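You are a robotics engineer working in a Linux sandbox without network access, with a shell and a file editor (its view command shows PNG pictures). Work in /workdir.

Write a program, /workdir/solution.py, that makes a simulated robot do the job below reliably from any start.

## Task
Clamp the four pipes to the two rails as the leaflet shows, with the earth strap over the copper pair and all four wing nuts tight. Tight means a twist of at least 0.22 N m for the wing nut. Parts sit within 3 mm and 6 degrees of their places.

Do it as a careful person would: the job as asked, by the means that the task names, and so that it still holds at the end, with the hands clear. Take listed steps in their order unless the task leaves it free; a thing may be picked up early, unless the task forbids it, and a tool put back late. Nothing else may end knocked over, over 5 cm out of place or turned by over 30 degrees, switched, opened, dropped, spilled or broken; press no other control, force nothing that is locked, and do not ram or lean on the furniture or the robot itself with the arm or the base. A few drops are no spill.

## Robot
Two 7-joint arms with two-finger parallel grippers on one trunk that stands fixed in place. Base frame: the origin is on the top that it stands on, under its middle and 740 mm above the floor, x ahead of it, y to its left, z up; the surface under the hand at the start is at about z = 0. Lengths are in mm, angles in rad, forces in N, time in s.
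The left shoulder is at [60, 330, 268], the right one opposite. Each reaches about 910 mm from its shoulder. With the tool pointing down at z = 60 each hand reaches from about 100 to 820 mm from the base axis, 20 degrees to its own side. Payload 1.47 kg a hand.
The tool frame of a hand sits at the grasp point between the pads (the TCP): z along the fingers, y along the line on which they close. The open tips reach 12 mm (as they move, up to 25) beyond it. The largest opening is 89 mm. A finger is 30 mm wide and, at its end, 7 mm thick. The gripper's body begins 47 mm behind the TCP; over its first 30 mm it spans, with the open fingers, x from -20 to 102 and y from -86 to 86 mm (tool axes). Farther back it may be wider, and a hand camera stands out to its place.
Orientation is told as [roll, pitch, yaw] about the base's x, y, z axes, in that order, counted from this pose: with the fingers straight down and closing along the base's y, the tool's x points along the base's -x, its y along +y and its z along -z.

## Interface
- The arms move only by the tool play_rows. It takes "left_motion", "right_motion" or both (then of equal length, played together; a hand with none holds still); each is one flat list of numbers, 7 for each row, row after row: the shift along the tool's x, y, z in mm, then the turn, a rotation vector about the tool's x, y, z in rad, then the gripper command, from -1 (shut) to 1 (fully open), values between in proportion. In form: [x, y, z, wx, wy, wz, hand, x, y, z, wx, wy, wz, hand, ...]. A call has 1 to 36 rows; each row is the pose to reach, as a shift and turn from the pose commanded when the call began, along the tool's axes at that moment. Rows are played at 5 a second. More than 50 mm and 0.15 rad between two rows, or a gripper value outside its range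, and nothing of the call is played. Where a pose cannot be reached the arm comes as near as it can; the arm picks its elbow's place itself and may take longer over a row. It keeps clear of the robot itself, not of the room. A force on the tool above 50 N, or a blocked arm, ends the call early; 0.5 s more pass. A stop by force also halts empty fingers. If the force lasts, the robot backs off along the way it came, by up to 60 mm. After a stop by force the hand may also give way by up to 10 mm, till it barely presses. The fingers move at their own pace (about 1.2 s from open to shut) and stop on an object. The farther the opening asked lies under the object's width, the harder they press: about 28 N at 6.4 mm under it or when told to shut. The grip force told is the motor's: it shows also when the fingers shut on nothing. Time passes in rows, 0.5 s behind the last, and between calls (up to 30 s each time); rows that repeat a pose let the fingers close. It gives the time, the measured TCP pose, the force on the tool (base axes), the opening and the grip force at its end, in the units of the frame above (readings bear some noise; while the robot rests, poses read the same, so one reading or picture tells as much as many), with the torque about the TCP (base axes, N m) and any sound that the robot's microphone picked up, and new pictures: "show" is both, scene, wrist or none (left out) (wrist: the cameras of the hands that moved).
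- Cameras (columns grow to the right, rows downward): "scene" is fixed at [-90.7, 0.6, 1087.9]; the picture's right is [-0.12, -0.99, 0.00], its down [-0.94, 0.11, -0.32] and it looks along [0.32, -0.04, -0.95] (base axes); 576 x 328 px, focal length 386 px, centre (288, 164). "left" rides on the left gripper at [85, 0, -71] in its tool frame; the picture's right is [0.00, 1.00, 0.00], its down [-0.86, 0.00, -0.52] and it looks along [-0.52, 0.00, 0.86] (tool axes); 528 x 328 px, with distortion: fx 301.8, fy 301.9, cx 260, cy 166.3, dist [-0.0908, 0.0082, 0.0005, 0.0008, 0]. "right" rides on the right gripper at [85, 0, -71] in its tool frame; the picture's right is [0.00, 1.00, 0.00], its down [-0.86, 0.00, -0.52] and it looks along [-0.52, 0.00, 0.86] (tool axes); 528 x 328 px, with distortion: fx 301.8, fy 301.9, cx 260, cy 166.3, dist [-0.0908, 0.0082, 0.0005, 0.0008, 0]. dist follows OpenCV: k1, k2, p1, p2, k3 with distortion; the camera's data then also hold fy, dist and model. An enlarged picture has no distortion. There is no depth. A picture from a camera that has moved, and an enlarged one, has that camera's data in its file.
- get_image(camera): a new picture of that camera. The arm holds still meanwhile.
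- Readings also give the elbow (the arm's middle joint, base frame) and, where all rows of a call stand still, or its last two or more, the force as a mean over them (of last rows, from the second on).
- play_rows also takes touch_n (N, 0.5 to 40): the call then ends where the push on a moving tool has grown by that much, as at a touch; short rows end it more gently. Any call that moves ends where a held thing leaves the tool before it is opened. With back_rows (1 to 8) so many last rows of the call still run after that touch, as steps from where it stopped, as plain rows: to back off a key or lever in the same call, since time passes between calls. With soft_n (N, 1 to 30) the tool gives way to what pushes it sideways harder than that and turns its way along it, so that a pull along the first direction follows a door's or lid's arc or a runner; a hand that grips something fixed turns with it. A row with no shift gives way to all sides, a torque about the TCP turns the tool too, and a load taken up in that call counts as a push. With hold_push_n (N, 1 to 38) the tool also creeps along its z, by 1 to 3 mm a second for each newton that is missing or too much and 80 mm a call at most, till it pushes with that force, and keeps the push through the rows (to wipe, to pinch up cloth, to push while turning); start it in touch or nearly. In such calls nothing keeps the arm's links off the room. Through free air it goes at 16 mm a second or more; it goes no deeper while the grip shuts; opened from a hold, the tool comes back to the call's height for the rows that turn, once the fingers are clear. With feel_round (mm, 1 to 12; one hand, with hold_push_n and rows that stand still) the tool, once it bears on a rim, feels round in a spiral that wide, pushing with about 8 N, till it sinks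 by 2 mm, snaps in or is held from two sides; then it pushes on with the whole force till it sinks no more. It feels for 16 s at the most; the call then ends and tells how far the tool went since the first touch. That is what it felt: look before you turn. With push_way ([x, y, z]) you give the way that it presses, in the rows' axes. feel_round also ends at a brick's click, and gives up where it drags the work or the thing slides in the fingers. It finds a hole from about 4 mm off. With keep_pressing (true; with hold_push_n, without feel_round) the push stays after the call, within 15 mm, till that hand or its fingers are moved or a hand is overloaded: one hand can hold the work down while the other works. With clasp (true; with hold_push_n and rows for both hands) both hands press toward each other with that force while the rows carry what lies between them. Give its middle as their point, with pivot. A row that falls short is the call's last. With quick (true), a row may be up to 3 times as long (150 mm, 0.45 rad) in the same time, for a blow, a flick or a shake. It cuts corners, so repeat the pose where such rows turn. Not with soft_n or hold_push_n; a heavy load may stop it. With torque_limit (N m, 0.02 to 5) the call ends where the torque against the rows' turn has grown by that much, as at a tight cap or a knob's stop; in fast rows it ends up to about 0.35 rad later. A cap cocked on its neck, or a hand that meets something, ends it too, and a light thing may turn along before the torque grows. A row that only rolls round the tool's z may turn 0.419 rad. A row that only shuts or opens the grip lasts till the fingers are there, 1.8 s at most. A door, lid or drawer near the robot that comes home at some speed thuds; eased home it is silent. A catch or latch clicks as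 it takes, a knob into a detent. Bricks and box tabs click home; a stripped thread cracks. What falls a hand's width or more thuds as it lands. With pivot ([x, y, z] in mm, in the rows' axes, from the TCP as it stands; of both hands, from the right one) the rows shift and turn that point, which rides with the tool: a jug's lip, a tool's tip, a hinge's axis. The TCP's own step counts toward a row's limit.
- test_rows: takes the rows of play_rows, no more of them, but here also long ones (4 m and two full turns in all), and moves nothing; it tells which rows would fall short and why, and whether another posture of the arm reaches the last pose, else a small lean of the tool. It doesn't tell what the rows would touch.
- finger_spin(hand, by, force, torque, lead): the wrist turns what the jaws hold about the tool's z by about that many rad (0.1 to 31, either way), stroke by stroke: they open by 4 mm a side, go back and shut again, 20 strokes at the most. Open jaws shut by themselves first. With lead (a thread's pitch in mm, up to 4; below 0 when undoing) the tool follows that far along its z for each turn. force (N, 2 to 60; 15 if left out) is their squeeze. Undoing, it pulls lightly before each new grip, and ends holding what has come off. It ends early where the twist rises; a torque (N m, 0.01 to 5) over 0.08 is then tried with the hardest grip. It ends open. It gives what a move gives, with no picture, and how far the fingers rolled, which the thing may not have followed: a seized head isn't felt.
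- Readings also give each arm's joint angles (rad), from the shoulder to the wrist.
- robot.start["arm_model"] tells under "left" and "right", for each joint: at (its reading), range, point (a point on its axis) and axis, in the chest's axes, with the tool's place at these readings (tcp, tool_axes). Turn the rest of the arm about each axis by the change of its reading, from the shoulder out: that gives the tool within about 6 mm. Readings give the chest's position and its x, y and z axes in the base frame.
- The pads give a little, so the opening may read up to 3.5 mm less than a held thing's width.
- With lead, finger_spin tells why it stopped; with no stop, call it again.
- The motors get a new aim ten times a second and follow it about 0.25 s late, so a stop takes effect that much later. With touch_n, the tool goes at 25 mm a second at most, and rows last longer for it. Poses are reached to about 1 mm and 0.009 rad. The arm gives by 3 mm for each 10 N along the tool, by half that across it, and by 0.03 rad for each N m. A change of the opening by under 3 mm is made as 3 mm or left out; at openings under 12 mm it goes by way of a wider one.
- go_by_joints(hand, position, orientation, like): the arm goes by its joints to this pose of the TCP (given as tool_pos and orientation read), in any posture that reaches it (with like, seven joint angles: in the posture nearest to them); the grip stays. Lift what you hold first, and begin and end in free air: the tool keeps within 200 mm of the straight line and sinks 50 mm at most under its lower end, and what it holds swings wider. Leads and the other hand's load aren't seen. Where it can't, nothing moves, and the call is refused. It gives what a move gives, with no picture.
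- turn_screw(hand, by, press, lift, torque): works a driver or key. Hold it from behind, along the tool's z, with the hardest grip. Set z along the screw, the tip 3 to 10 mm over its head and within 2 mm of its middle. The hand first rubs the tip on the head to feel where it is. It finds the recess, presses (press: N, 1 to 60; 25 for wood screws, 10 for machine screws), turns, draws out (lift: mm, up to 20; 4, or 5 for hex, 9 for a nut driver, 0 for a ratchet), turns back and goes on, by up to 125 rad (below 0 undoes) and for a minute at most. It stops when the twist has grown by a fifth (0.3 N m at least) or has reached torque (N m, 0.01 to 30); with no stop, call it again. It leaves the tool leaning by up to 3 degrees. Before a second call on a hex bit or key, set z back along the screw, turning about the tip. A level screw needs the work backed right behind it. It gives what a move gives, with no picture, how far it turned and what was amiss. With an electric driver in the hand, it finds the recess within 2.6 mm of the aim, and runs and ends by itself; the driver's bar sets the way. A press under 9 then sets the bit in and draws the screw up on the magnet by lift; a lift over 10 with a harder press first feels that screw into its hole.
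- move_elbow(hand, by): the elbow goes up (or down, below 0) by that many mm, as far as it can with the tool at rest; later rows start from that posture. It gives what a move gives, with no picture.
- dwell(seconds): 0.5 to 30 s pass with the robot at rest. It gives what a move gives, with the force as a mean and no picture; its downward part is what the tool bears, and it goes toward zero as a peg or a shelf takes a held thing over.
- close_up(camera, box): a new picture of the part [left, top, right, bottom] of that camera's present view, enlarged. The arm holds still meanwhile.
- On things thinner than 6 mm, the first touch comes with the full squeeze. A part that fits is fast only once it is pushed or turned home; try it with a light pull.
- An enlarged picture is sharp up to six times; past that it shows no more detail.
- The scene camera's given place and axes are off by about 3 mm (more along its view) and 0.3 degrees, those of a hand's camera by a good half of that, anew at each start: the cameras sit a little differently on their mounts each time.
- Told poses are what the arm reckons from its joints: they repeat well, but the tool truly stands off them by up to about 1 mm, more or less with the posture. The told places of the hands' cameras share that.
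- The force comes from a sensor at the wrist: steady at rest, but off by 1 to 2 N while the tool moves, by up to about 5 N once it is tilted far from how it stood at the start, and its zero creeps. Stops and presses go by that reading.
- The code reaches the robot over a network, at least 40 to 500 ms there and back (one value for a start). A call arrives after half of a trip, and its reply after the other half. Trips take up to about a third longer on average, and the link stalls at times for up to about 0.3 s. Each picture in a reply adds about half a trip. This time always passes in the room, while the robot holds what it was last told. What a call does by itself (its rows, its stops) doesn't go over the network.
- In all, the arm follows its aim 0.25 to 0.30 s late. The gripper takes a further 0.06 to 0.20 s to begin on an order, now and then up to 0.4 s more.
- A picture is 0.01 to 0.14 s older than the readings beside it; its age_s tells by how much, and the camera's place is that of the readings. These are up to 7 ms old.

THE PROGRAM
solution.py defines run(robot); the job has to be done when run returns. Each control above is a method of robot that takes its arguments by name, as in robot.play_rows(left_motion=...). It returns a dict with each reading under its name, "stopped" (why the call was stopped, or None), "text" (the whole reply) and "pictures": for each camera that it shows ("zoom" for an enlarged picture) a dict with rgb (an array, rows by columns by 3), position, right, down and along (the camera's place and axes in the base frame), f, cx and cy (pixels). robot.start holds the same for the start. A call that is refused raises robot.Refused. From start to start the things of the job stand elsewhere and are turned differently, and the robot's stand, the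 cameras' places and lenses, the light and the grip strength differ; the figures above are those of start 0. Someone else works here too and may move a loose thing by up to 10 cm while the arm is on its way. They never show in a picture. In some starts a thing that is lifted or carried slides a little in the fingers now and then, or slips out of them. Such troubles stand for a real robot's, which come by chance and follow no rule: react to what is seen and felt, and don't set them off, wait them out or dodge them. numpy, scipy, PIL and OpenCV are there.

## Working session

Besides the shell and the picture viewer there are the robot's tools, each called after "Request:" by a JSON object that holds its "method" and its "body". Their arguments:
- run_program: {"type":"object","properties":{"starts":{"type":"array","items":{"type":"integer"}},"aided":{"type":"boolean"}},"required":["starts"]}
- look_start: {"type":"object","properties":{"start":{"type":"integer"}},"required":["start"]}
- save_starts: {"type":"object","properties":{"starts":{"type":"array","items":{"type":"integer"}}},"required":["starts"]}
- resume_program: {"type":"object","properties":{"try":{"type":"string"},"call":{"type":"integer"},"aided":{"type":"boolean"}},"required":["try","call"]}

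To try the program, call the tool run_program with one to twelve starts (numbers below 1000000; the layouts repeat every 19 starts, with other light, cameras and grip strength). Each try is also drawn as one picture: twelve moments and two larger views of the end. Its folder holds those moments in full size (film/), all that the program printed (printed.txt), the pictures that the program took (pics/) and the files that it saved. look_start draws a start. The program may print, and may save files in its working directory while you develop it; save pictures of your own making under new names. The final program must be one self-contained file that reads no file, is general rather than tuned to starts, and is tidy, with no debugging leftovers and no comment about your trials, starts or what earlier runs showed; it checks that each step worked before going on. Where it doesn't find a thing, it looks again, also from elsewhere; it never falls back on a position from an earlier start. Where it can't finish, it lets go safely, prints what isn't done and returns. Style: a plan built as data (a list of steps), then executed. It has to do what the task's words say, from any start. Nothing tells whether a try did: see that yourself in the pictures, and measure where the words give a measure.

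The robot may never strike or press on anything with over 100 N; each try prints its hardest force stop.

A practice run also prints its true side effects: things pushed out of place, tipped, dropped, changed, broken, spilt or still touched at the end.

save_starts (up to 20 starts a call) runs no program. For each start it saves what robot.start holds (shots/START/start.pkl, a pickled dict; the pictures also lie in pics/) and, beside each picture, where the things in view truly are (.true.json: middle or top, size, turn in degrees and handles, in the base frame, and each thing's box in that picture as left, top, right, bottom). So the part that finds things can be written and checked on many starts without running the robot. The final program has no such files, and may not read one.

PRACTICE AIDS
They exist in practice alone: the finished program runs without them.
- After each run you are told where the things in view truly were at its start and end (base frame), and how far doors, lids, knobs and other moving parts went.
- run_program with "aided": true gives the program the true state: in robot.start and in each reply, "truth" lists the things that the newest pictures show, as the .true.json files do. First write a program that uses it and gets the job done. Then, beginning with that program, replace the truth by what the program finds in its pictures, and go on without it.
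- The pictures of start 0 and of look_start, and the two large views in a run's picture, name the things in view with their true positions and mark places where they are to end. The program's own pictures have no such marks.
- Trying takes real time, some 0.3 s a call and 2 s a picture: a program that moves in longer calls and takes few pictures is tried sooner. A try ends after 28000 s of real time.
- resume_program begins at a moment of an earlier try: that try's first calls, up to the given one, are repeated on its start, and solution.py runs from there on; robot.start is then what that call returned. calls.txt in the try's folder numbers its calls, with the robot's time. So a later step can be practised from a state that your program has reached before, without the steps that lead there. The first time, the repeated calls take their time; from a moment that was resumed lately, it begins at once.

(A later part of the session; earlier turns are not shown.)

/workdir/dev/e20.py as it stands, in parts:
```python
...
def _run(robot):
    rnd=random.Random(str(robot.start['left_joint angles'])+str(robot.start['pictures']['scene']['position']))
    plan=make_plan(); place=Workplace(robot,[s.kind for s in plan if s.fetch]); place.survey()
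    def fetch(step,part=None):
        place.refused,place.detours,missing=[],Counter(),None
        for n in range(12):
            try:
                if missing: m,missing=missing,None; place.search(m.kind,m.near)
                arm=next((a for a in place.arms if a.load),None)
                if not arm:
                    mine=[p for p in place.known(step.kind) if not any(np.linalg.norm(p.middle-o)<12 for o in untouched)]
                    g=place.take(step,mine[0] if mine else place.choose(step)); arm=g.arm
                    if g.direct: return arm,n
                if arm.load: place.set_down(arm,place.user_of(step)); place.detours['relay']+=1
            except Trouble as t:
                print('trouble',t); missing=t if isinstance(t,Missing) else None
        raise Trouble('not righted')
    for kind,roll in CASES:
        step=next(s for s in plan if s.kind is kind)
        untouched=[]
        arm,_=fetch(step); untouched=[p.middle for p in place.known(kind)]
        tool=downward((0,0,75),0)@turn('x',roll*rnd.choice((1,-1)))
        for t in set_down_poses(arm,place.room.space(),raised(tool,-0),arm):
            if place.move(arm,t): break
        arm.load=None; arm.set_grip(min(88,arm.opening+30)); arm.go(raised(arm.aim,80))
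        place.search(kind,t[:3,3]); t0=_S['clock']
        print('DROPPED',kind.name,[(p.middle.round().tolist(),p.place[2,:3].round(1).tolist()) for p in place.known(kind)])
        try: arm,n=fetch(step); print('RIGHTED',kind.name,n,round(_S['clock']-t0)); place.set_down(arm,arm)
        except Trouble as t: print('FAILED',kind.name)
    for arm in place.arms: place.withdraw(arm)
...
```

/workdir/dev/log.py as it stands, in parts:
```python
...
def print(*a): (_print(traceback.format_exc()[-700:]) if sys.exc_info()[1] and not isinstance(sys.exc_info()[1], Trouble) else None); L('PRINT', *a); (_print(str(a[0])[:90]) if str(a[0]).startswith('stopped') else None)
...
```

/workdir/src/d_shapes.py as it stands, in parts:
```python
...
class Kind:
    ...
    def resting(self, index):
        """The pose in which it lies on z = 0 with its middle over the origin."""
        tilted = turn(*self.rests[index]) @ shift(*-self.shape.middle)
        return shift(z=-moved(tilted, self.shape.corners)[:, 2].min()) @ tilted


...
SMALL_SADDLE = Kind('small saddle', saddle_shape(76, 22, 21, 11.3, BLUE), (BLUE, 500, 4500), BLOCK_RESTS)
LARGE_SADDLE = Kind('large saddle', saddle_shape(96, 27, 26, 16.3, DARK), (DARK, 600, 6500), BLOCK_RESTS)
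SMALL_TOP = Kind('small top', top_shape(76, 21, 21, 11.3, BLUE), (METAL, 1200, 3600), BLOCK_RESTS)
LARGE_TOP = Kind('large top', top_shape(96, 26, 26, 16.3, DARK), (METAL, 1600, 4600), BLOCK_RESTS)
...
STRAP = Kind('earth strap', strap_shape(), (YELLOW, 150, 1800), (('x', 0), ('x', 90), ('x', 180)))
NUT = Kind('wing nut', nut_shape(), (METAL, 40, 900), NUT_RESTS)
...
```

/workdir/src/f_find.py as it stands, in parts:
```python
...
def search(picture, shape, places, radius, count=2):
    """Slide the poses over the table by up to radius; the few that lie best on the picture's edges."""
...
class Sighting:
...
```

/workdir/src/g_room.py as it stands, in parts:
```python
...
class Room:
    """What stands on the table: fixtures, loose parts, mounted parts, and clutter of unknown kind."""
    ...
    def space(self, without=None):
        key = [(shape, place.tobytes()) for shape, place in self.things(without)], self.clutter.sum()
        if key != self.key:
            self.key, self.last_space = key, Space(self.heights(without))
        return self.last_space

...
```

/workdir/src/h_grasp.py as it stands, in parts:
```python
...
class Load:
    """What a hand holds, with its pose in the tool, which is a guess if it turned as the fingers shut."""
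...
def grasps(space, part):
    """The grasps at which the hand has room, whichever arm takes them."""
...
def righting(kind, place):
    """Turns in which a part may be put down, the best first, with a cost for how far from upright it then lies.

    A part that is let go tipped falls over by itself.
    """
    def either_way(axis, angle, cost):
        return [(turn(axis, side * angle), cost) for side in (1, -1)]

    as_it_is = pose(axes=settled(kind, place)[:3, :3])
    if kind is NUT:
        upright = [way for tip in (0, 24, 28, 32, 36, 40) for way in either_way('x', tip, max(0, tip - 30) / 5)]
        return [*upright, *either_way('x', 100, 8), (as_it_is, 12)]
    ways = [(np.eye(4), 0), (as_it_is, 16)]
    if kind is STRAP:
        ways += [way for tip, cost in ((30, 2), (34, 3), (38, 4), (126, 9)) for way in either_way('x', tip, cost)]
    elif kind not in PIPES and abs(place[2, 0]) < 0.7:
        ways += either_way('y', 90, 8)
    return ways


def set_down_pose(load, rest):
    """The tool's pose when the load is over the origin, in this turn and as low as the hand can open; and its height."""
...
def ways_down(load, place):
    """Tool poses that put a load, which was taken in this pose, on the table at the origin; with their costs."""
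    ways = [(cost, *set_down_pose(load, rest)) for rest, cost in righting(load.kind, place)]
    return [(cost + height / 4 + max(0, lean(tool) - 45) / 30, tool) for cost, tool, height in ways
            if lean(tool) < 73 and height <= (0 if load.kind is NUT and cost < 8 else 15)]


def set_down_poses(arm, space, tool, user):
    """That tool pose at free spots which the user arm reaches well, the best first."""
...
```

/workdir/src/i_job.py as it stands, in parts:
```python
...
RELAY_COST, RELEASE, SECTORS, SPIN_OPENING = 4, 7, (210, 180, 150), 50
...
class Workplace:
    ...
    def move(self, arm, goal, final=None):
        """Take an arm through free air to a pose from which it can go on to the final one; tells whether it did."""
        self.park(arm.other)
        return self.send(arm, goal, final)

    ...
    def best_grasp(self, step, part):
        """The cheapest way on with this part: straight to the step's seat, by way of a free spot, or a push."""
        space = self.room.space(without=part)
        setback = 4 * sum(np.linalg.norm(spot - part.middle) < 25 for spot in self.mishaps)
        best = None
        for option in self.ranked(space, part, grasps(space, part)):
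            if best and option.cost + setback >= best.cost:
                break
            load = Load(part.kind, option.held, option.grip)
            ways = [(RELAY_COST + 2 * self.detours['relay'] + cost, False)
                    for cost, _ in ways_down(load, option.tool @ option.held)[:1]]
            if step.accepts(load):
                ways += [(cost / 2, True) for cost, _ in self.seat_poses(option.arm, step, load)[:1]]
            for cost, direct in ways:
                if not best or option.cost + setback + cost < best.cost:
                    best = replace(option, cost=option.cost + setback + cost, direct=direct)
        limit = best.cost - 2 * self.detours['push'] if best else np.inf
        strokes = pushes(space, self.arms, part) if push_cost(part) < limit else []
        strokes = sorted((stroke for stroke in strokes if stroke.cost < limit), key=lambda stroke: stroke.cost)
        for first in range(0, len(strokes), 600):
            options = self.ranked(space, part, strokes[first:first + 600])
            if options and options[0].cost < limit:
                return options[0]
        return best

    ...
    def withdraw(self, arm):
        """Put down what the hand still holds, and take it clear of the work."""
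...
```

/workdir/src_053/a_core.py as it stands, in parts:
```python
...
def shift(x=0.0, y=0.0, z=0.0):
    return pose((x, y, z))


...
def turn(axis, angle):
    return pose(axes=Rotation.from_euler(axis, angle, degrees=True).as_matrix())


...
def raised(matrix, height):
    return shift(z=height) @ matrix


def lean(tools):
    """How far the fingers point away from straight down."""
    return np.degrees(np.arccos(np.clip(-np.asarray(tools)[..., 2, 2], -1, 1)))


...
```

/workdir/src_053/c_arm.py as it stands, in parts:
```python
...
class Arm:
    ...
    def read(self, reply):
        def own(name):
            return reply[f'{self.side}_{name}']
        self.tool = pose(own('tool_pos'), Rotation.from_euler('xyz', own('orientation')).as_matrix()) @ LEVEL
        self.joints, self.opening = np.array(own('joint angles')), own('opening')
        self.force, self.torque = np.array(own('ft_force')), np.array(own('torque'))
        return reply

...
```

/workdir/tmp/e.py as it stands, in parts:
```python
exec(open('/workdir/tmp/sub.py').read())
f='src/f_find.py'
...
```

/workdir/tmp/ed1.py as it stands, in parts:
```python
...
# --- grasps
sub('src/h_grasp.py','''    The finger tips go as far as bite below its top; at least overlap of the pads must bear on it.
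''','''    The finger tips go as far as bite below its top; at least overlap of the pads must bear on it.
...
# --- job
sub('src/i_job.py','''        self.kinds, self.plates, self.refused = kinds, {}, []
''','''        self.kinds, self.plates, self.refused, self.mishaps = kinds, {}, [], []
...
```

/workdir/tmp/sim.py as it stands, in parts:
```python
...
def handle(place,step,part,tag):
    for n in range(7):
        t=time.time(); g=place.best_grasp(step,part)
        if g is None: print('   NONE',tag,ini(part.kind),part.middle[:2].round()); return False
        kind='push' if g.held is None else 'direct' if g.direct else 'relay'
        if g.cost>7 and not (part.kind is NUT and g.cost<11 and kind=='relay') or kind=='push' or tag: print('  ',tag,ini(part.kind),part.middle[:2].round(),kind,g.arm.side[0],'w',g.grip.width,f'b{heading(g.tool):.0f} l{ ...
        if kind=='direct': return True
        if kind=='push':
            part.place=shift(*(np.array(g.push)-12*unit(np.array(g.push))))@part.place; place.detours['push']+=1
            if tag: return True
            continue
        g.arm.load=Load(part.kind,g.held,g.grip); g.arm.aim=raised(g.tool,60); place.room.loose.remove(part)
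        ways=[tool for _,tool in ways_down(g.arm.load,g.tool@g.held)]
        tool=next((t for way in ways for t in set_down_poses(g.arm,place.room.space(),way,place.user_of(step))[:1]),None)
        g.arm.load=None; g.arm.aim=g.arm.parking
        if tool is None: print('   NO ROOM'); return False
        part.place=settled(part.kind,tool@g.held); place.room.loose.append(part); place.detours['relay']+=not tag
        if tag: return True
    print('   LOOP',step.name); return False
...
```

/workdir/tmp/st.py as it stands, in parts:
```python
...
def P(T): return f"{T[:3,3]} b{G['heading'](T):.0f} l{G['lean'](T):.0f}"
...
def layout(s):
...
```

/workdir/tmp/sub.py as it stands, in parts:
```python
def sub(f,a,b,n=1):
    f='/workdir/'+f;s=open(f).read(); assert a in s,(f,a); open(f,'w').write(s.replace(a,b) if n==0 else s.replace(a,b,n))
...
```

```bash
cd /workdir && grep -E 'PRINT|SEARCH|found|perched|inspect|PICK|PUSH|SET' runs/060_start23/log.txt | awk -F'[][|]' '$2>=90 && $2<370' | cut -c1-200; ls runs/060_start19/pics | tail -50 | tr '\n' ' '; cat tmp/v.py
```

```text
[98|63] inspect earth strap [ 99.3 559.    9.7] moved [-1.1  3.  -0.3] q0.78 up1.00 
[99|65] PICK earth strap left w 22 [105.5 558.1  30.6] b-8 l20 cost 3.7 direct
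[115|77] SEARCH earth strap [320. 730.  75.] {}
[118|80] found [360. 722.] q0.80 u-1.0
[118|80] PRINT DROPPED earth strap [([360.0, 722.0, 10.0], [-0.0, 0.0, -1.0])]
[126|84] inspect earth strap [359.3 721.9  10.2] moved [-0.5 -0.4  0.1] q0.78 up-1.00 
[129|86] PICK earth strap left w 22 [359.3 721.9  25.7] b119 l0 cost 22.0 relay
[141|96] SET DOWN [359.9 730.4  10. ]
[144|99] inspect earth strap [359.6 730.6  10.4] moved [-0.3  0.2  0.4] q0.78 up-1.00 
[147|101] PICK earth strap left w 22 [359.6 730.6  25.7] b119 l0 cost 23.9 relay
[159|111] SET DOWN [359.8 730.1  10. ]
[162|114] inspect earth strap [359.3 730.7  10.3] moved [-0.5  0.6  0.3] q0.77 up-1.00 
[165|116] PICK earth strap left w 22 [359.3 730.7  25.7] b119 l0 cost 26.0 relay
[177|126] SET DOWN [360.2 730.3  10. ]
[180|129] inspect earth strap [359.9 730.7  10.2] moved [-0.3  0.5  0.2] q0.78 up-1.00 
[183|131] PICK earth strap left w 22 [359.9 730.7  25.7] b119 l0 cost 28.0 relay
[195|141] SET DOWN [360.1 730.1  10. ]
[198|144] inspect earth strap [359.8 730.4  10.3] moved [-0.2  0.3  0.3] q0.77 up-1.00 
[201|146] PICK earth strap left w 22 [359.8 730.4  25.7] b119 l0 cost 30.0 relay
[213|156] SET DOWN [360.4 730.2  10. ]
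[220|160] inspect earth strap [360.  731.5  10.2] moved [-0.3  1.3  0.2] q0.74 up-1.00 
[224|162] PUSH earth strap left [360.  731.5  10.2] [427.3 661.9  26.4] b-46 l0 by [-31.3  32.3   0. ] cost 31.4
[231|167] SEARCH earth strap [338.1 754.1  10.2] {}
[232|169] found [339. 762.] q0.84 u-1.0
[240|173] inspect earth strap [338.4 762.8  10.3] moved [-0.6  0.4  0.2] q0.78 up-1.00 
[243|175] PICK earth strap left w 22 [338.4 762.8  25.7] b113 l0 cost 32.0 relay
[258|185] SET DOWN [359.8 731.   10. ]
[264|189] inspect earth strap [359.7 731.9  10.1] moved [-0.1  0.9  0.1] q0.75 up-1.00 
[268|191] PUSH earth strap left [359.7 731.9  10.1] [433.  677.3  26.4] b-37 l0 by [-36.1  26.9   0. ] cost 31.3
[276|196] SEARCH earth strap [334.4 750.7  10.1] {}
[278|198] found [357. 731.] q0.87 u-1.0
[285|202] inspect earth strap [357.  731.4  10.4] moved [-0.2  0.3  0.4] q0.78 up-1.00 
[288|204] PICK earth strap left w 22 [357.  731.4  25.7] b105 l0 cost 34.0 relay
[301|214] SET DOWN [360.4 730.4  10. ]
[307|218] inspect earth strap [360.5 731.5   9.9] moved [ 0.1  1.1 -0.1] q0.76 up-1.00 
[310|220] PUSH earth strap left [360.5 731.5   9.9] [431.2 691.1  26.4] b-30 l0 by [-39.1  22.3   0. ] cost 31.3
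[318|225] SEARCH earth strap [333.  747.2   9.9] {}
[320|227] found [358. 731.] q0.88 u-1.0
[328|231] inspect earth strap [357.9 730.6  10.4] moved [-0.4 -0.1  0.4] q0.77 up-1.00 
[331|233] PICK earth strap left w 22 [357.9 730.6  25.7] b100 l0 cost 36.0 relay
[344|243] SET DOWN [360.5 730.2  10. ]
[350|247] inspect earth strap [360.4 731.1  10. ] moved [-0.1  0.9 -0. ] q0.63 up-1.00 
[353|249] PUSH earth strap left [360.4 731.1  10. ] [423.7 708.1  26.4] b-20 l0 by [-42.3  15.4   0. ] cost 31.3
[361|254] SEARCH earth strap [330.8 741.8  10. ] {}
[362|256] found [352. 733.] q0.58 u1.0
[362|256] PRINT FAILED earth strap
325_zoom.json 325_zoom.png 334_zoom.json 334_zoom.png 341_zoom.json 341_zoom.png 350_zoom.json 350_zoom.png 357_zoom.json 357_zoom.png 366_zoom.json 366_zoom.png 372_zoom.json 372_zoom.png 382_zoom.json 382_zoom.png 388_zoom.json 388_zoom.png 399_zoom.json 399_zoom.png 408_zoom.json 408_zoom.png 412_zoom.json 412_zoom.png 419_zoom.json 419_zoom.png 429_zoom.json 429_zoom.png 439_zoom.json 439_zoom.png 443_zoom.json 443_zoom.png 449_zoom.json 449_zoom.png 459_zoom.json 459_zoom.png 469_zoom.json 469_zoom.png 473_zoom.json 473_zoom.png 479_zoom.json 479_zoom.png 490_zoom.json 490_zoom.png 499_zoom.json 499_zoom.png 503_zoom.json 503_zoom.png 509_zoom.json 509_zoom.png """v.py RUN n1 n2 ... : montage of raw pictures by call number -> tmp/a.png"""
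import sys,pickle,cv2,numpy as np
ps={p['n']:p for p in pickle.load(open(f'/workdir/runs/{sys.argv[1]}/pics.pkl','rb'))}
ims=[]
for n in sys.argv[2:]:
    k=min(ps,key=lambda k:abs(k-int(n))); im=cv2.resize(ps[k]['pic']['rgb'][:,:,:3],(528,328))[:,:,::-1].copy()
    cv2.putText(im,str(k),(4,20),0,0.7,(0,255,255),2); ims.append(im)
c=3 if len(ims)>4 or len(ims)==3 else min(2,len(ims))
while len(ims)%c: ims.append(ims[0]*0)
cv2.imwrite('/workdir/tmp/a.png',np.vstack([np.hstack(ims[i:i+c]) for i in range(0,len(ims),c)]))
```

```bash
cd /workdir && cat src/b_kin.py | head -0; grep -n "def body_points" -A22 src/g_room.py; grep -n "def finger_points" -A14 src/g_room.py; cat tmp/st.py; cat > tmp/t40.py <<'E'
from st import *
import numpy as np
for rest in (1,2):
    part=P.Sighting(P.STRAP,P.shift(400,-400)@P.STRAP.resting(rest),0.9)
    room=P.Room([np.array([60,330,268.]),np.array([60,-330,268.])])
    gs=sorted(P.grasps(room.space(),part),key=lambda g:g.cost)
    print('rest',rest,len(gs))
    g=gs[0]; load=P.Load(P.STRAP,g.held,g.grip)
    print(g.grip,g.cost)
    for tip in (30,34,38,42,46,50,60,100,110,120,126,135):
        out=[]
        for side in (1,-1):
            tool,h=P.set_down_pose(load,P.turn('x',side*tip))
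            out.append((round(float(P.lean(tool))),round(h,1)))
        print(tip,out)
E
cd tmp && python3 t40.py
```

```text
26:def body_points(opening):
27-    """Points on the gripper's links, its body and its camera."""
28-    return np.r_[lattice(span(6), span(53 + 0.36 * opening), (-47, -47), 7),
29-                 lattice((-20, 26), span(52), (-47, -47), 12), lattice(span(36), span(52), (-150, -100), 25),
30-                 lattice((69, 102), span(15), (-98, -67), 16), lattice((-55, -32), span(25), (-118, -82), 25)]
31-
32-
33-def hand_gaps(chain, tools, opening):
34-    """How far the hand stays from the room that the robot keeps free around its columns."""
35-    balls = np.array([(80, 0, -89, 97), *((0, side * opening / 2, tip_length(opening) - 18, 126) for side in (1, -1)),
36-                      *((0, side * (45 + 0.3 * opening), -60, 91) for side in (1, -1))])
37-    (x, y, z), (ahead, aside, _) = np.moveaxis(moved(tools, balls[:, :3]), -1, 0), chain.shoulder
38-    return (np.linalg.norm([x - ahead, np.abs(y) - abs(aside), np.minimum(0, z - 110)], axis=0) - balls[:, 3]).min(-1)
39-
40-
41-def self_gaps(chain, joints, opening):
42-    """The same for the hand and the wrist together."""
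43-    (tools, points, _), (ahead, aside, _) = chain.forward(joints), chain.shoulder
44-    own = np.linalg.norm(moved(tools, [(0, 0, -WRIST_LENGTH)])[:, 0, :2] - (ahead, aside), axis=1) - 155
45-    other = np.linalg.norm(points[:, 5, :2] - (ahead, -aside), axis=1) - 193
46-    return np.min([hand_gaps(chain, tools, opening), own, other], 0)
47-
48-
15:def finger_points(opening, shut):
16-    """Points of the space that the fingers sweep as they shut from one opening to another."""
17-    tip, face = max(tip_length(opening), tip_length(shut)), opening / 2
18-    points = np.r_[lattice(span(15.5), (shut / 2, face + 7), (tip, tip), 3.5),
19-                   lattice(span(15.5), (face, face + 7), (tip - 30, tip - 10), 10),
20-                   lattice(span(8), (face + 10.5, face + 14), (tip - 10, tip - 10), 4),
21-                   lattice(span(14), (face + 8, face + 17), (tip - 42, tip - 42), 5)]
22-    return np.r_[points, points * (1, -1, 1)]
23-
24-
25-@lru_cache(32)
26-def body_points(opening):
27-    """Points on the gripper's links, its body and its camera."""
28-    return np.r_[lattice(span(6), span(53 + 0.36 * opening), (-47, -47), 7),
29-                 lattice((-20, 26), span(52), (-47, -47), 12), lattice(span(36), span(52), (-150, -100), 25),
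"""offline: load a saved state.  place,plan=state('033_start13',3)"""
import glob,pickle,io,zlib,base64,sys
import __main__ as M
src=''.join(open(f).read()+'\n\n' for f in sorted(glob.glob('/workdir/src/[a-z]_*.py')))
exec(compile(src,'sol','exec'),M.__dict__)
G=M.__dict__
G['np'].set_printoptions(precision=1,suppress=True,linewidth=200)
def named():
    d = {k: v for k, v in G.items() if isinstance(v, (G['Kind'], G['Shape']))}
    d.update({k+'.shape': v.shape for k, v in d.items() if isinstance(v, G['Kind'])})
    d.update({f'{k.name}.g{i}': g for k, gs in G['GRIPS'].items() for i, g in enumerate(gs)})
    return d
def state(run,n):
    names={**G,**named(),'robot':None}
    class Un(pickle.Unpickler):
        def persistent_load(s,k): return names[k]
    f=glob.glob(f'/workdir/runs/{run}/state{n:02d}_*.bin')[0]
    pl=Un(io.BytesIO(zlib.decompress(base64.b64decode(open(f).read())))).load()[0]; pl.arms[1].other,pl.arms[0].other=pl.arms
    return pl,G["make_plan"]()
def P(T): return f"{T[:3,3]} b{G['heading'](T):.0f} l{G['lean'](T):.0f}"
def pics(run): return pickle.load(open(f'/workdir/runs/{run}/pics.pkl','rb'))
def layout(s):
    class Fake: start=pickle.load(open(f'/workdir/shots/{s}/start.pkl','rb'))
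    d=pickle.load(open(f'/workdir/tmp/lay/{s}.pkl','rb')); plan=G['make_plan']()
    place=G['Workplace'](Fake,[st.kind for st in plan if st.fetch]); kinds={k.name:k for k in place.kinds}
    for a in place.arms:
        a.aim=a.tool=a.parking; a.joints=a.chain.postures(a.aim)[0][0]
        if a.side in d['plates']: place.plates[a]=d['plates'][a.side]
    place.room.fixtures+=list(zip((G['RACK'],G['LEAFLET'],G['PLATE']),d['fix'])); place.room.clutter=d['clutter']
    place.room.loose=[G['Sighting'](kinds[k],p,q) for k,p,q in d['loose']]
    return place,plan
__all__=[k for k in {**G,**globals()} if not k.startswith('_')]
globals().update({k:v for k,v in G.items() if k not in globals()})Traceback (most recent call last):
  File "/workdir/tmp/t40.py", line 4, in <module>
    part=P.Sighting(P.STRAP,P.shift(400,-400)@P.STRAP.resting(rest),0.9)
         ^^^^^^^^^^
AttributeError: 'function' object has no attribute 'Sighting'
```

```bash
cd /workdir/tmp && sed -i 's/P\.//g' t40.py && python3 t40.py; sed -n 1,14p ../src/g_room.py
```

```text
# ---------------------------------------------------------------------------------------------
# The room, and the ways of an arm through it
# ---------------------------------------------------------------------------------------------

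TALLEST, TABLE_DEPTH, LINK_RADIUS = 280, 735, 52


def lattice(xs, ys, zs, step):
    """Points that fill a box."""
    lines = [np.linspace(low, high, int(np.ceil(abs(high - low) / step)) + 1) for low, high in (xs, ys, zs)]
    return np.stack(np.meshgrid(*lines), -1).reshape(-1, 3)


@lru_cache(32)Traceback (most recent call last):
  File "/workdir/tmp/t40.py", line 4, in <module>
    part=Sighting(STRAP,shift(400,-400)@STRAresting(rest),0.9)
                                        ^^^^^^^^^^^
NameError: name 'STRAresting' is not defined
```

```bash
cd /workdir/tmp && sed -i 's/STRAresting/STRAP.resting/' t40.py && python3 t40.py; grep -n "def tip_length" -A5 ../src/*.py
```

```text
rest 1 0
../src/c_arm.py:13:def tip_length(opening):
../src/c_arm.py-14-    """How far the finger tips reach beyond the TCP."""
../src/c_arm.py-15-    return np.sqrt(55 ** 2 - (opening / 2 - 8.93) ** 2) - 30.04
../src/c_arm.py-16-
../src/c_arm.py-17-
../src/c_arm.py-18-class Picture:Traceback (most recent call last):
  File "/workdir/tmp/t40.py", line 8, in <module>
    g=gs[0]; load=Load(STRAP,g.held,g.grip)
      ~~^^^
IndexError: list index out of range
```

```bash
cd /workdir/tmp && cat > t40.py <<'E'
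from st import *
import numpy as np
place,plan=layout(0)
for rest in (1,2):
    part=Sighting(STRAP,shift(520,-370)@STRAP.resting(rest),0.9)
    place.room.loose=[]
    gs=sorted(grasps(place.room.space(),part),key=lambda g:g.cost)
    print('rest',rest,len(gs))
    g=gs[0]; load=Load(STRAP,g.held,g.grip)
    print(g.grip,g.cost,P(g.tool))
    for tip in (30,34,38,42,46,50,60,100,110,120,126,135):
        out=[]
        for side in (1,-1):
            tool,h=set_down_pose(load,turn('x',side*tip))
            out.append((round(float(lean(tool))),round(h,1)))
        print(tip,out)
E
python3 t40.py
```

```text
rest 1 90
Grip(across=(0, 0, 1), width=12, bite=13, overlap=7, spare=16, slides=(0,), centre=(0, 0, 14), cost=0.0, touchy=1.0) 1.7355371900826442 [ 520.  -374.    33.9] b-180 l0
30 [(60, np.float64(5.4)), (120, np.float64(117.2))]
34 [(56, np.float64(0.9)), (124, np.float64(125.4))]
38 [(52, 0), (128, np.float64(133.1))]
42 [(48, 0), (132, np.float64(140.1))]
46 [(44, 0), (136, np.float64(146.4))]
50 [(40, 0), (140, np.float64(152.0))]
60 [(30, 0), (150, np.float64(162.8))]
100 [(10, 0), (170, np.float64(170.9))]
110 [(20, 0), (160, np.float64(171.9))]
120 [(30, np.float64(0.4)), (150, np.float64(167.4))]
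126 [(36, np.float64(2.3)), (144, np.float64(162.3))]
135 [(45, np.float64(5.0)), (135, np.float64(151.3))]
rest 2 54
Grip(across=(0, 1, 0), width=22, bite=13, overlap=7, spare=16, slides=(0, 10, -10), centre=None, cost=0.0, touchy=1.0) 2.0388349514563116 [ 520.  -370.    25.7] b0 l0
30 [(150, np.float64(158.7)), (150, np.float64(158.7))]
34 [(146, np.float64(155.4)), (146, np.float64(155.4))]
38 [(142, np.float64(151.4)), (142, np.float64(151.4))]
42 [(138, np.float64(146.7)), (138, np.float64(146.7))]
46 [(134, np.float64(141.2)), (134, np.float64(141.2))]
50 [(130, np.float64(135.1)), (130, np.float64(135.1))]
60 [(120, np.float64(117.0)), (120, np.float64(117.0))]
100 [(80, np.float64(45.7)), (80, np.float64(45.7))]
110 [(70, np.float64(31.5)), (70, np.float64(31.5))]
120 [(60, np.float64(16.1)), (60, np.float64(16.1))]
126 [(54, np.float64(12.4)), (54, np.float64(12.4))]
135 [(45, np.float64(10.8)), (45, np.float64(10.8))]
```

```bash
cd /workdir && cat > tmp/ed.py <<'E'
exec(open('/workdir/tmp/sub.py').read())
sub('src/h_grasp.py','''    """Turns in which a part may be put down, the best first, with a cost for how far from upright it then lies.
''','''    """Turns in which a part may be put down, with a cost for how far from upright it then lies.
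''')
sub('src/h_grasp.py','''    """Tool poses that put a load, which was taken in this pose, on the table at the origin; with their costs."""
    ways = [(cost, *set_down_pose(load, rest)) for rest, cost in righting(load.kind, place)]
    return [(cost + height / 4 + max(0, lean(tool) - 45) / 30, tool) for cost, tool, height in ways
            if lean(tool) < 73 and height <= (0 if load.kind is NUT and cost < 8 else 15)]
''','''    """Tool poses that put a load, which was taken in this pose, on the table at the origin; the cheapest first."""
    ways = [(cost, *set_down_pose(load, rest)) for rest, cost in righting(load.kind, place)]
    ways = [(cost + height / 4 + max(0, lean(tool) - 45) / 30, tool) for cost, tool, height in ways
            if lean(tool) < 73 and height <= (0 if load.kind is NUT and cost < 8 else 15)]
    return sorted(ways, key=lambda way: way[0])
''')
sub('dev/e20.py','''        for t in set_down_poses(arm,place.room.space(),raised(tool,-0),arm):
            if place.move(arm,t): break
''','''        for tt in set_down_poses(arm,place.room.space(),raised(tool,-0),arm):
            if place.move(arm,tt): break
''')
sub('dev/e20.py','place.search(kind,t[:3,3])','place.search(kind,tt[:3,3])')
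sub('dev/e20.py',"except Trouble as t: print('FAILED',kind.name)","except Trouble as t: print('FAILED',kind.name); [place.withdraw(a) for a in place.arms]")
sub('dev/e20.py',"for n in range(12):","for n in range(7):")
sub('dev/e20.py',"        arm,_=fetch(step); untouched","        try: arm,_=fetch(step)\n        except Trouble: continue\n        untouched")
E
python3 tmp/ed.py && cat > tmp/t41.py <<'E'
from st import *
import numpy as np
place,plan=layout(0)
for kind in (SMALL_SADDLE,LARGE_SADDLE,SMALL_TOP,LARGE_TOP,STRAP,NUT):
  step=next(s for s in plan if s.kind is kind)
  for rest in range(len(kind.rests)):
    part=Sighting(kind,shift(420,-370)@kind.resting(rest),0.9)
    place.room.loose=[part]
    g=place.best_grasp(step,part)
    if g is None: print(kind.name,rest,None); continue
    if g.held is None: print(kind.name,rest,'push',g.cost); continue
    load=Load(kind,g.held,g.grip); w=ways_down(load,g.tool@g.held)
    print(kind.name,kind.rests[rest],'w',g.grip.width,'lean',round(float(lean(g.tool))),'cost',round(g.cost,1),'direct' if g.direct else [(round(c,1),round(float(lean(t))),(t@g.held)[2,:3].round(1).tolist()) for c,t in w[:2]])
E
cd tmp && python3 t41.py
```

```text
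small saddle ('x', 0) w 30.0 lean 0 cost 3.0 direct
small saddle ('x', 90) w 76.0 lean 30 cost 13.5 [(np.float64(1.9), 60, [-0.0, -0.0, 1.0]), (16.0, 30, [-0.0, 1.0, 0.0])]
small saddle ('x', 180) w 30.0 lean 20 cost 17.4 [(np.float64(8.8), 70, [1.0, 0.0, 0.0]), (16.0, 20, [-0.0, 0.0, -1.0])]
small saddle ('y', 90) w 30.0 lean 20 cost 11.0 [(np.float64(0.8), 70, [-0.0, -0.0, 1.0]), (16.0, 20, [-1.0, -0.0, 0.0])]
large saddle ('x', 0) w 30.0 lean 0 cost 2.8 direct
large saddle ('x', 90) w 27.0 lean 20 cost 17.6 [(np.float64(8.8), 70, [1.0, -0.0, 0.0]), (16.0, 20, [-0.0, 1.0, 0.0])]
large saddle ('x', 180) w 30.0 lean 20 cost 17.1 [(np.float64(8.8), 70, [1.0, 0.0, 0.0]), (16.0, 20, [-0.0, 0.0, -1.0])]
large saddle ('y', 90) w 30.0 lean 30 cost 10.4 [(np.float64(1.4), 60, [0.0, 0.0, 1.0]), (16.0, 30, [-1.0, 0.0, 0.0])]
small top ('x', 0) w 30.0 lean 0 cost 3.7 direct
small top ('x', 90) w 76.0 lean 30 cost 13.9 [(np.float64(1.7), 60, [-0.0, -0.0, 1.0]), (16.0, 30, [-0.0, 1.0, 0.0])]
small top ('x', 180) w 30.0 lean 20 cost 17.7 [(np.float64(8.8), 70, [1.0, 0.0, 0.0]), (16.0, 20, [-0.0, 0.0, -1.0])]
small top ('y', 90) w 30.0 lean 30 cost 11.4 [(np.float64(1.7), 60, [0.0, 0.0, 1.0]), (16.0, 30, [-1.0, 0.0, 0.0])]
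large top ('x', 0) w 30.0 lean 0 cost 3.6 direct
large top ('x', 90) w 26.0 lean 20 cost 17.2 [(np.float64(8.8), 70, [1.0, -0.0, 0.0]), (16.0, 20, [-0.0, 1.0, 0.0])]
large top ('x', 180) w 30.0 lean 20 cost 17.7 [(np.float64(8.8), 70, [1.0, 0.0, 0.0]), (16.0, 20, [-0.0, 0.0, -1.0])]
large top ('y', 90) w 30.0 lean 30 cost 10.6 [(np.float64(1.1), 60, [0.0, 0.0, 1.0]), (16.0, 30, [-1.0, 0.0, 0.0])]
earth strap ('x', 0) w 22 lean 0 cost 3.2 direct
earth strap ('x', 90) w 12 lean 0 cost 10.8 [(np.float64(3.6), 56, [-0.0, 0.6, 0.8]), (np.float64(3.9), 60, [-0.0, 0.5, 0.9])]
earth strap ('x', 180) w 22 lean 0 cost 19.9 [(np.float64(12.4), 54, [-0.0, 0.8, -0.6]), (np.float64(12.4), 54, [-0.0, -0.8, -0.6])]
wing nut ('x', 100) w 39 lean 0 cost 7.6 [(np.float64(1.2), 68, [0.0, 0.5, 0.8]), (np.float64(1.8), 64, [0.0, 0.6, 0.8])]
wing nut ('x', 113) w 39 lean 10 cost 12.0 [(np.float64(1.9), 67, [0.0, 0.6, 0.8]), (np.float64(2.6), 63, [0.0, 0.6, 0.8])]
wing nut ('x', 0) w 4 lean 0 cost 4.5 direct
wing nut ('x', 180) w 39 lean 0 cost 19.0 [(12.0, 0, [0.0, 0.0, -1.0])]
wing nut ('zx', (10, 100)) w 39 lean 0 cost 8.4 [(np.float64(1.2), 68, [0.0, 0.5, 0.8]), (np.float64(1.8), 64, [0.0, 0.6, 0.8])]
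wing nut ('zx', (-10, 100)) w 39 lean 0 cost 8.4 [(np.float64(1.2), 68, [-0.0, 0.5, 0.8]), (np.float64(1.8), 64, [-0.0, 0.6, 0.8])]
```

```bash
cd /workdir && cat > tmp/ed.py <<'E'
exec(open('/workdir/tmp/sub.py').read())
sub('src/i_job.py',"ways = [(RELAY_COST + 2 * self.detours['relay'] + cost, False)","ways = [(RELAY_COST + cost + self.detours['relay'] * (2 + cost / 4), False)")
E
python3 tmp/ed.py && sed -i 's/^CASES=.*/CASES=[(STRAP,70),(SMALL_TOP,70),(STRAP,85),(LARGE_TOP,75),(SMALL_SADDLE,75),(STRAP,60),(LARGE_SADDLE,85)]/' dev/e20.py && tmp/mk.sh log e20
```

```text
2569 solution.py
```

Request:
{"method": "run_program", "body": {"starts": [19,23]}}

```text
start 19: the program ran to its end; ended at 714 s after 460 calls; force stops 0; side effects: none; picture: runs/061_start19/film.png
truly, at the start (base frame, mm): small clamp top middle [332.0, -246.0, 11.0], turned 52.0 degrees; hot copper pipe middle [340.0, 203.0, 17.0], turned -90.0 degrees; small clamp saddle middle [230.0, -254.0, 11.0], turned 99.0 degrees; small clamp top middle [41.0, -119.0, 11.0], turned 77.0 degrees; cold copper pipe middle [340.0, 253.0, 17.0], turned -90.0 degrees; large clamp saddle middle [177.0, -467.0, 14.0], turned 122.0 degrees; large clamp top middle [375.0, -441.0, 13.0], turned -74.0 degrees; waste pipe middle [340.0, 308.0, 22.0], turned -90.0 degrees; large clamp saddle middle [248.0, -373.0, 14.0], turned -88.0 degrees; large clamp top middle [442.0, -229.0, 13.0], turned 57.0 degrees; waste pipe middle [340.0, 369.0, 22.0], turned -90.0 degrees; wing nut middle [421.0, 158.0, 7.0], turned -168.0 degrees; wing nut middle [83.0, -11.0, 7.0], turned -56.0 degrees; wing nut middle [451.0, 27.0, 7.0], turned 34.0 degrees; wing nut middle [29.0, -238.0,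 7.0], turned 116.0 degrees; leaflet middle [630.0, 4.0, 133.0], turned -80.0 degrees
truly, at the end (base frame, mm): small clamp saddle middle [319.0, 493.0, 11.0], turned 90.0 degrees; small clamp top middle [332.0, -246.0, 11.0], turned 52.0 degrees; hot copper pipe middle [340.0, 203.0, 17.0], turned -90.0 degrees; small clamp saddle middle [230.0, -254.0, 11.0], turned 99.0 degrees; cold copper pipe middle [340.0, 253.0, 17.0], turned -90.0 degrees; large clamp saddle middle [177.0, -467.0, 14.0], turned 122.0 degrees; large clamp top middle [399.0, -530.0, 13.0], turned -120.0 degrees; waste pipe middle [340.0, 308.0, 22.0], turned -90.0 degrees; large clamp saddle middle [361.0, -370.0, 14.0], turned 60.0 degrees; large clamp top middle [442.0, -229.0, 13.0], turned 57.0 degrees; waste pipe middle [340.0, 369.0, 22.0], turned -90.0 degrees; earth strap middle [561.0, -450.0, 10.0], turned 30.0 degrees; wing nut middle [421.0, 158.0, 7.0], turned -168.0 degrees; wing nut middle [83.0, -11.0, 7.0], turned -56.0 degrees; wing nut middle [451.0, 27.0, 7.0], turned 34.0 degrees; wing nut middle [29.0, -238.0, 7.0], turned 116.0 degrees
end 713.8 460

start 23: the program ran to its end; ended at 708 s after 536 calls; force stops 0; side effects: none; picture: runs/061_start23/film.png
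truly, at the start (base frame, mm): small clamp saddle middle [86.0, 109.0, 11.0], turned 176.0 degrees; small clamp top middle [244.0, -19.0, 11.0], turned 97.0 degrees; hot copper pipe middle [340.0, 403.0, 17.0], turned -90.0 degrees; small clamp saddle middle [174.0, 213.0, 11.0], turned 149.0 degrees; small clamp top middle [186.0, -203.0, 11.0], turned -86.0 degrees; cold copper pipe middle [340.0, 453.0, 17.0], turned -90.0 degrees; large clamp saddle middle [140.0, -26.0, 14.0], turned -99.0 degrees; large clamp top middle [403.0, -200.0, 13.0], turned -85.0 degrees; waste pipe middle [340.0, 508.0, 22.0], turned -90.0 degrees; large clamp saddle middle [334.0, -250.0, 14.0], turned -114.0 degrees; large clamp top middle [527.0, -92.0, 13.0], turned -22.0 degrees; waste pipe middle [340.0, 569.0, 22.0], turned -90.0 degrees; wing nut middle [174.0, 133.0, 7.0], turned 62.0 degrees; wing nut middle [468.0, 254.0, 7.0], turned 159.0 degrees; wing nut middle [76.0, 222.0, 7.0], turned 93.0 degrees; leaflet middle [643.0, 188.0, 133.0], turned -86.0 degrees
truly, at the end (base frame, mm): small clamp saddle middle [238.0, -212.0, 11.0], turned -150.0 degrees; small clamp top middle [244.0, -19.0, 11.0], turned 97.0 degrees; hot copper pipe middle [340.0, 403.0, 17.0], turned -90.0 degrees; small clamp saddle middle [174.0, 213.0, 11.0], turned 149.0 degrees; small clamp top middle [399.0, -50.0, 11.0], turned -90.0 degrees; cold copper pipe middle [340.0, 453.0, 17.0], turned -90.0 degrees; large clamp saddle middle [140.0, -26.0, 14.0], turned -99.0 degrees; large clamp top middle [520.0, -330.0, 13.0], turned -90.0 degrees; waste pipe middle [340.0, 508.0, 22.0], turned -90.0 degrees; large clamp saddle middle [360.0, -250.0, 14.0], turned -90.0 degrees; large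 clamp top middle [471.0, -102.0, 13.0], turned -21.0 degrees; waste pipe middle [340.0, 569.0, 22.0], turned -90.0 degrees; earth strap middle [360.0, 730.0, 10.0], turned -61.0 degrees; wing nut middle [174.0, 133.0, 7.0], turned 62.0 degrees; wing nut middle [468.0, 254.0, 7.0], turned 159.0 degrees; wing nut middle [76.0, 222.0, 7.0], turned 93.0 degrees
end 708.2 529
```

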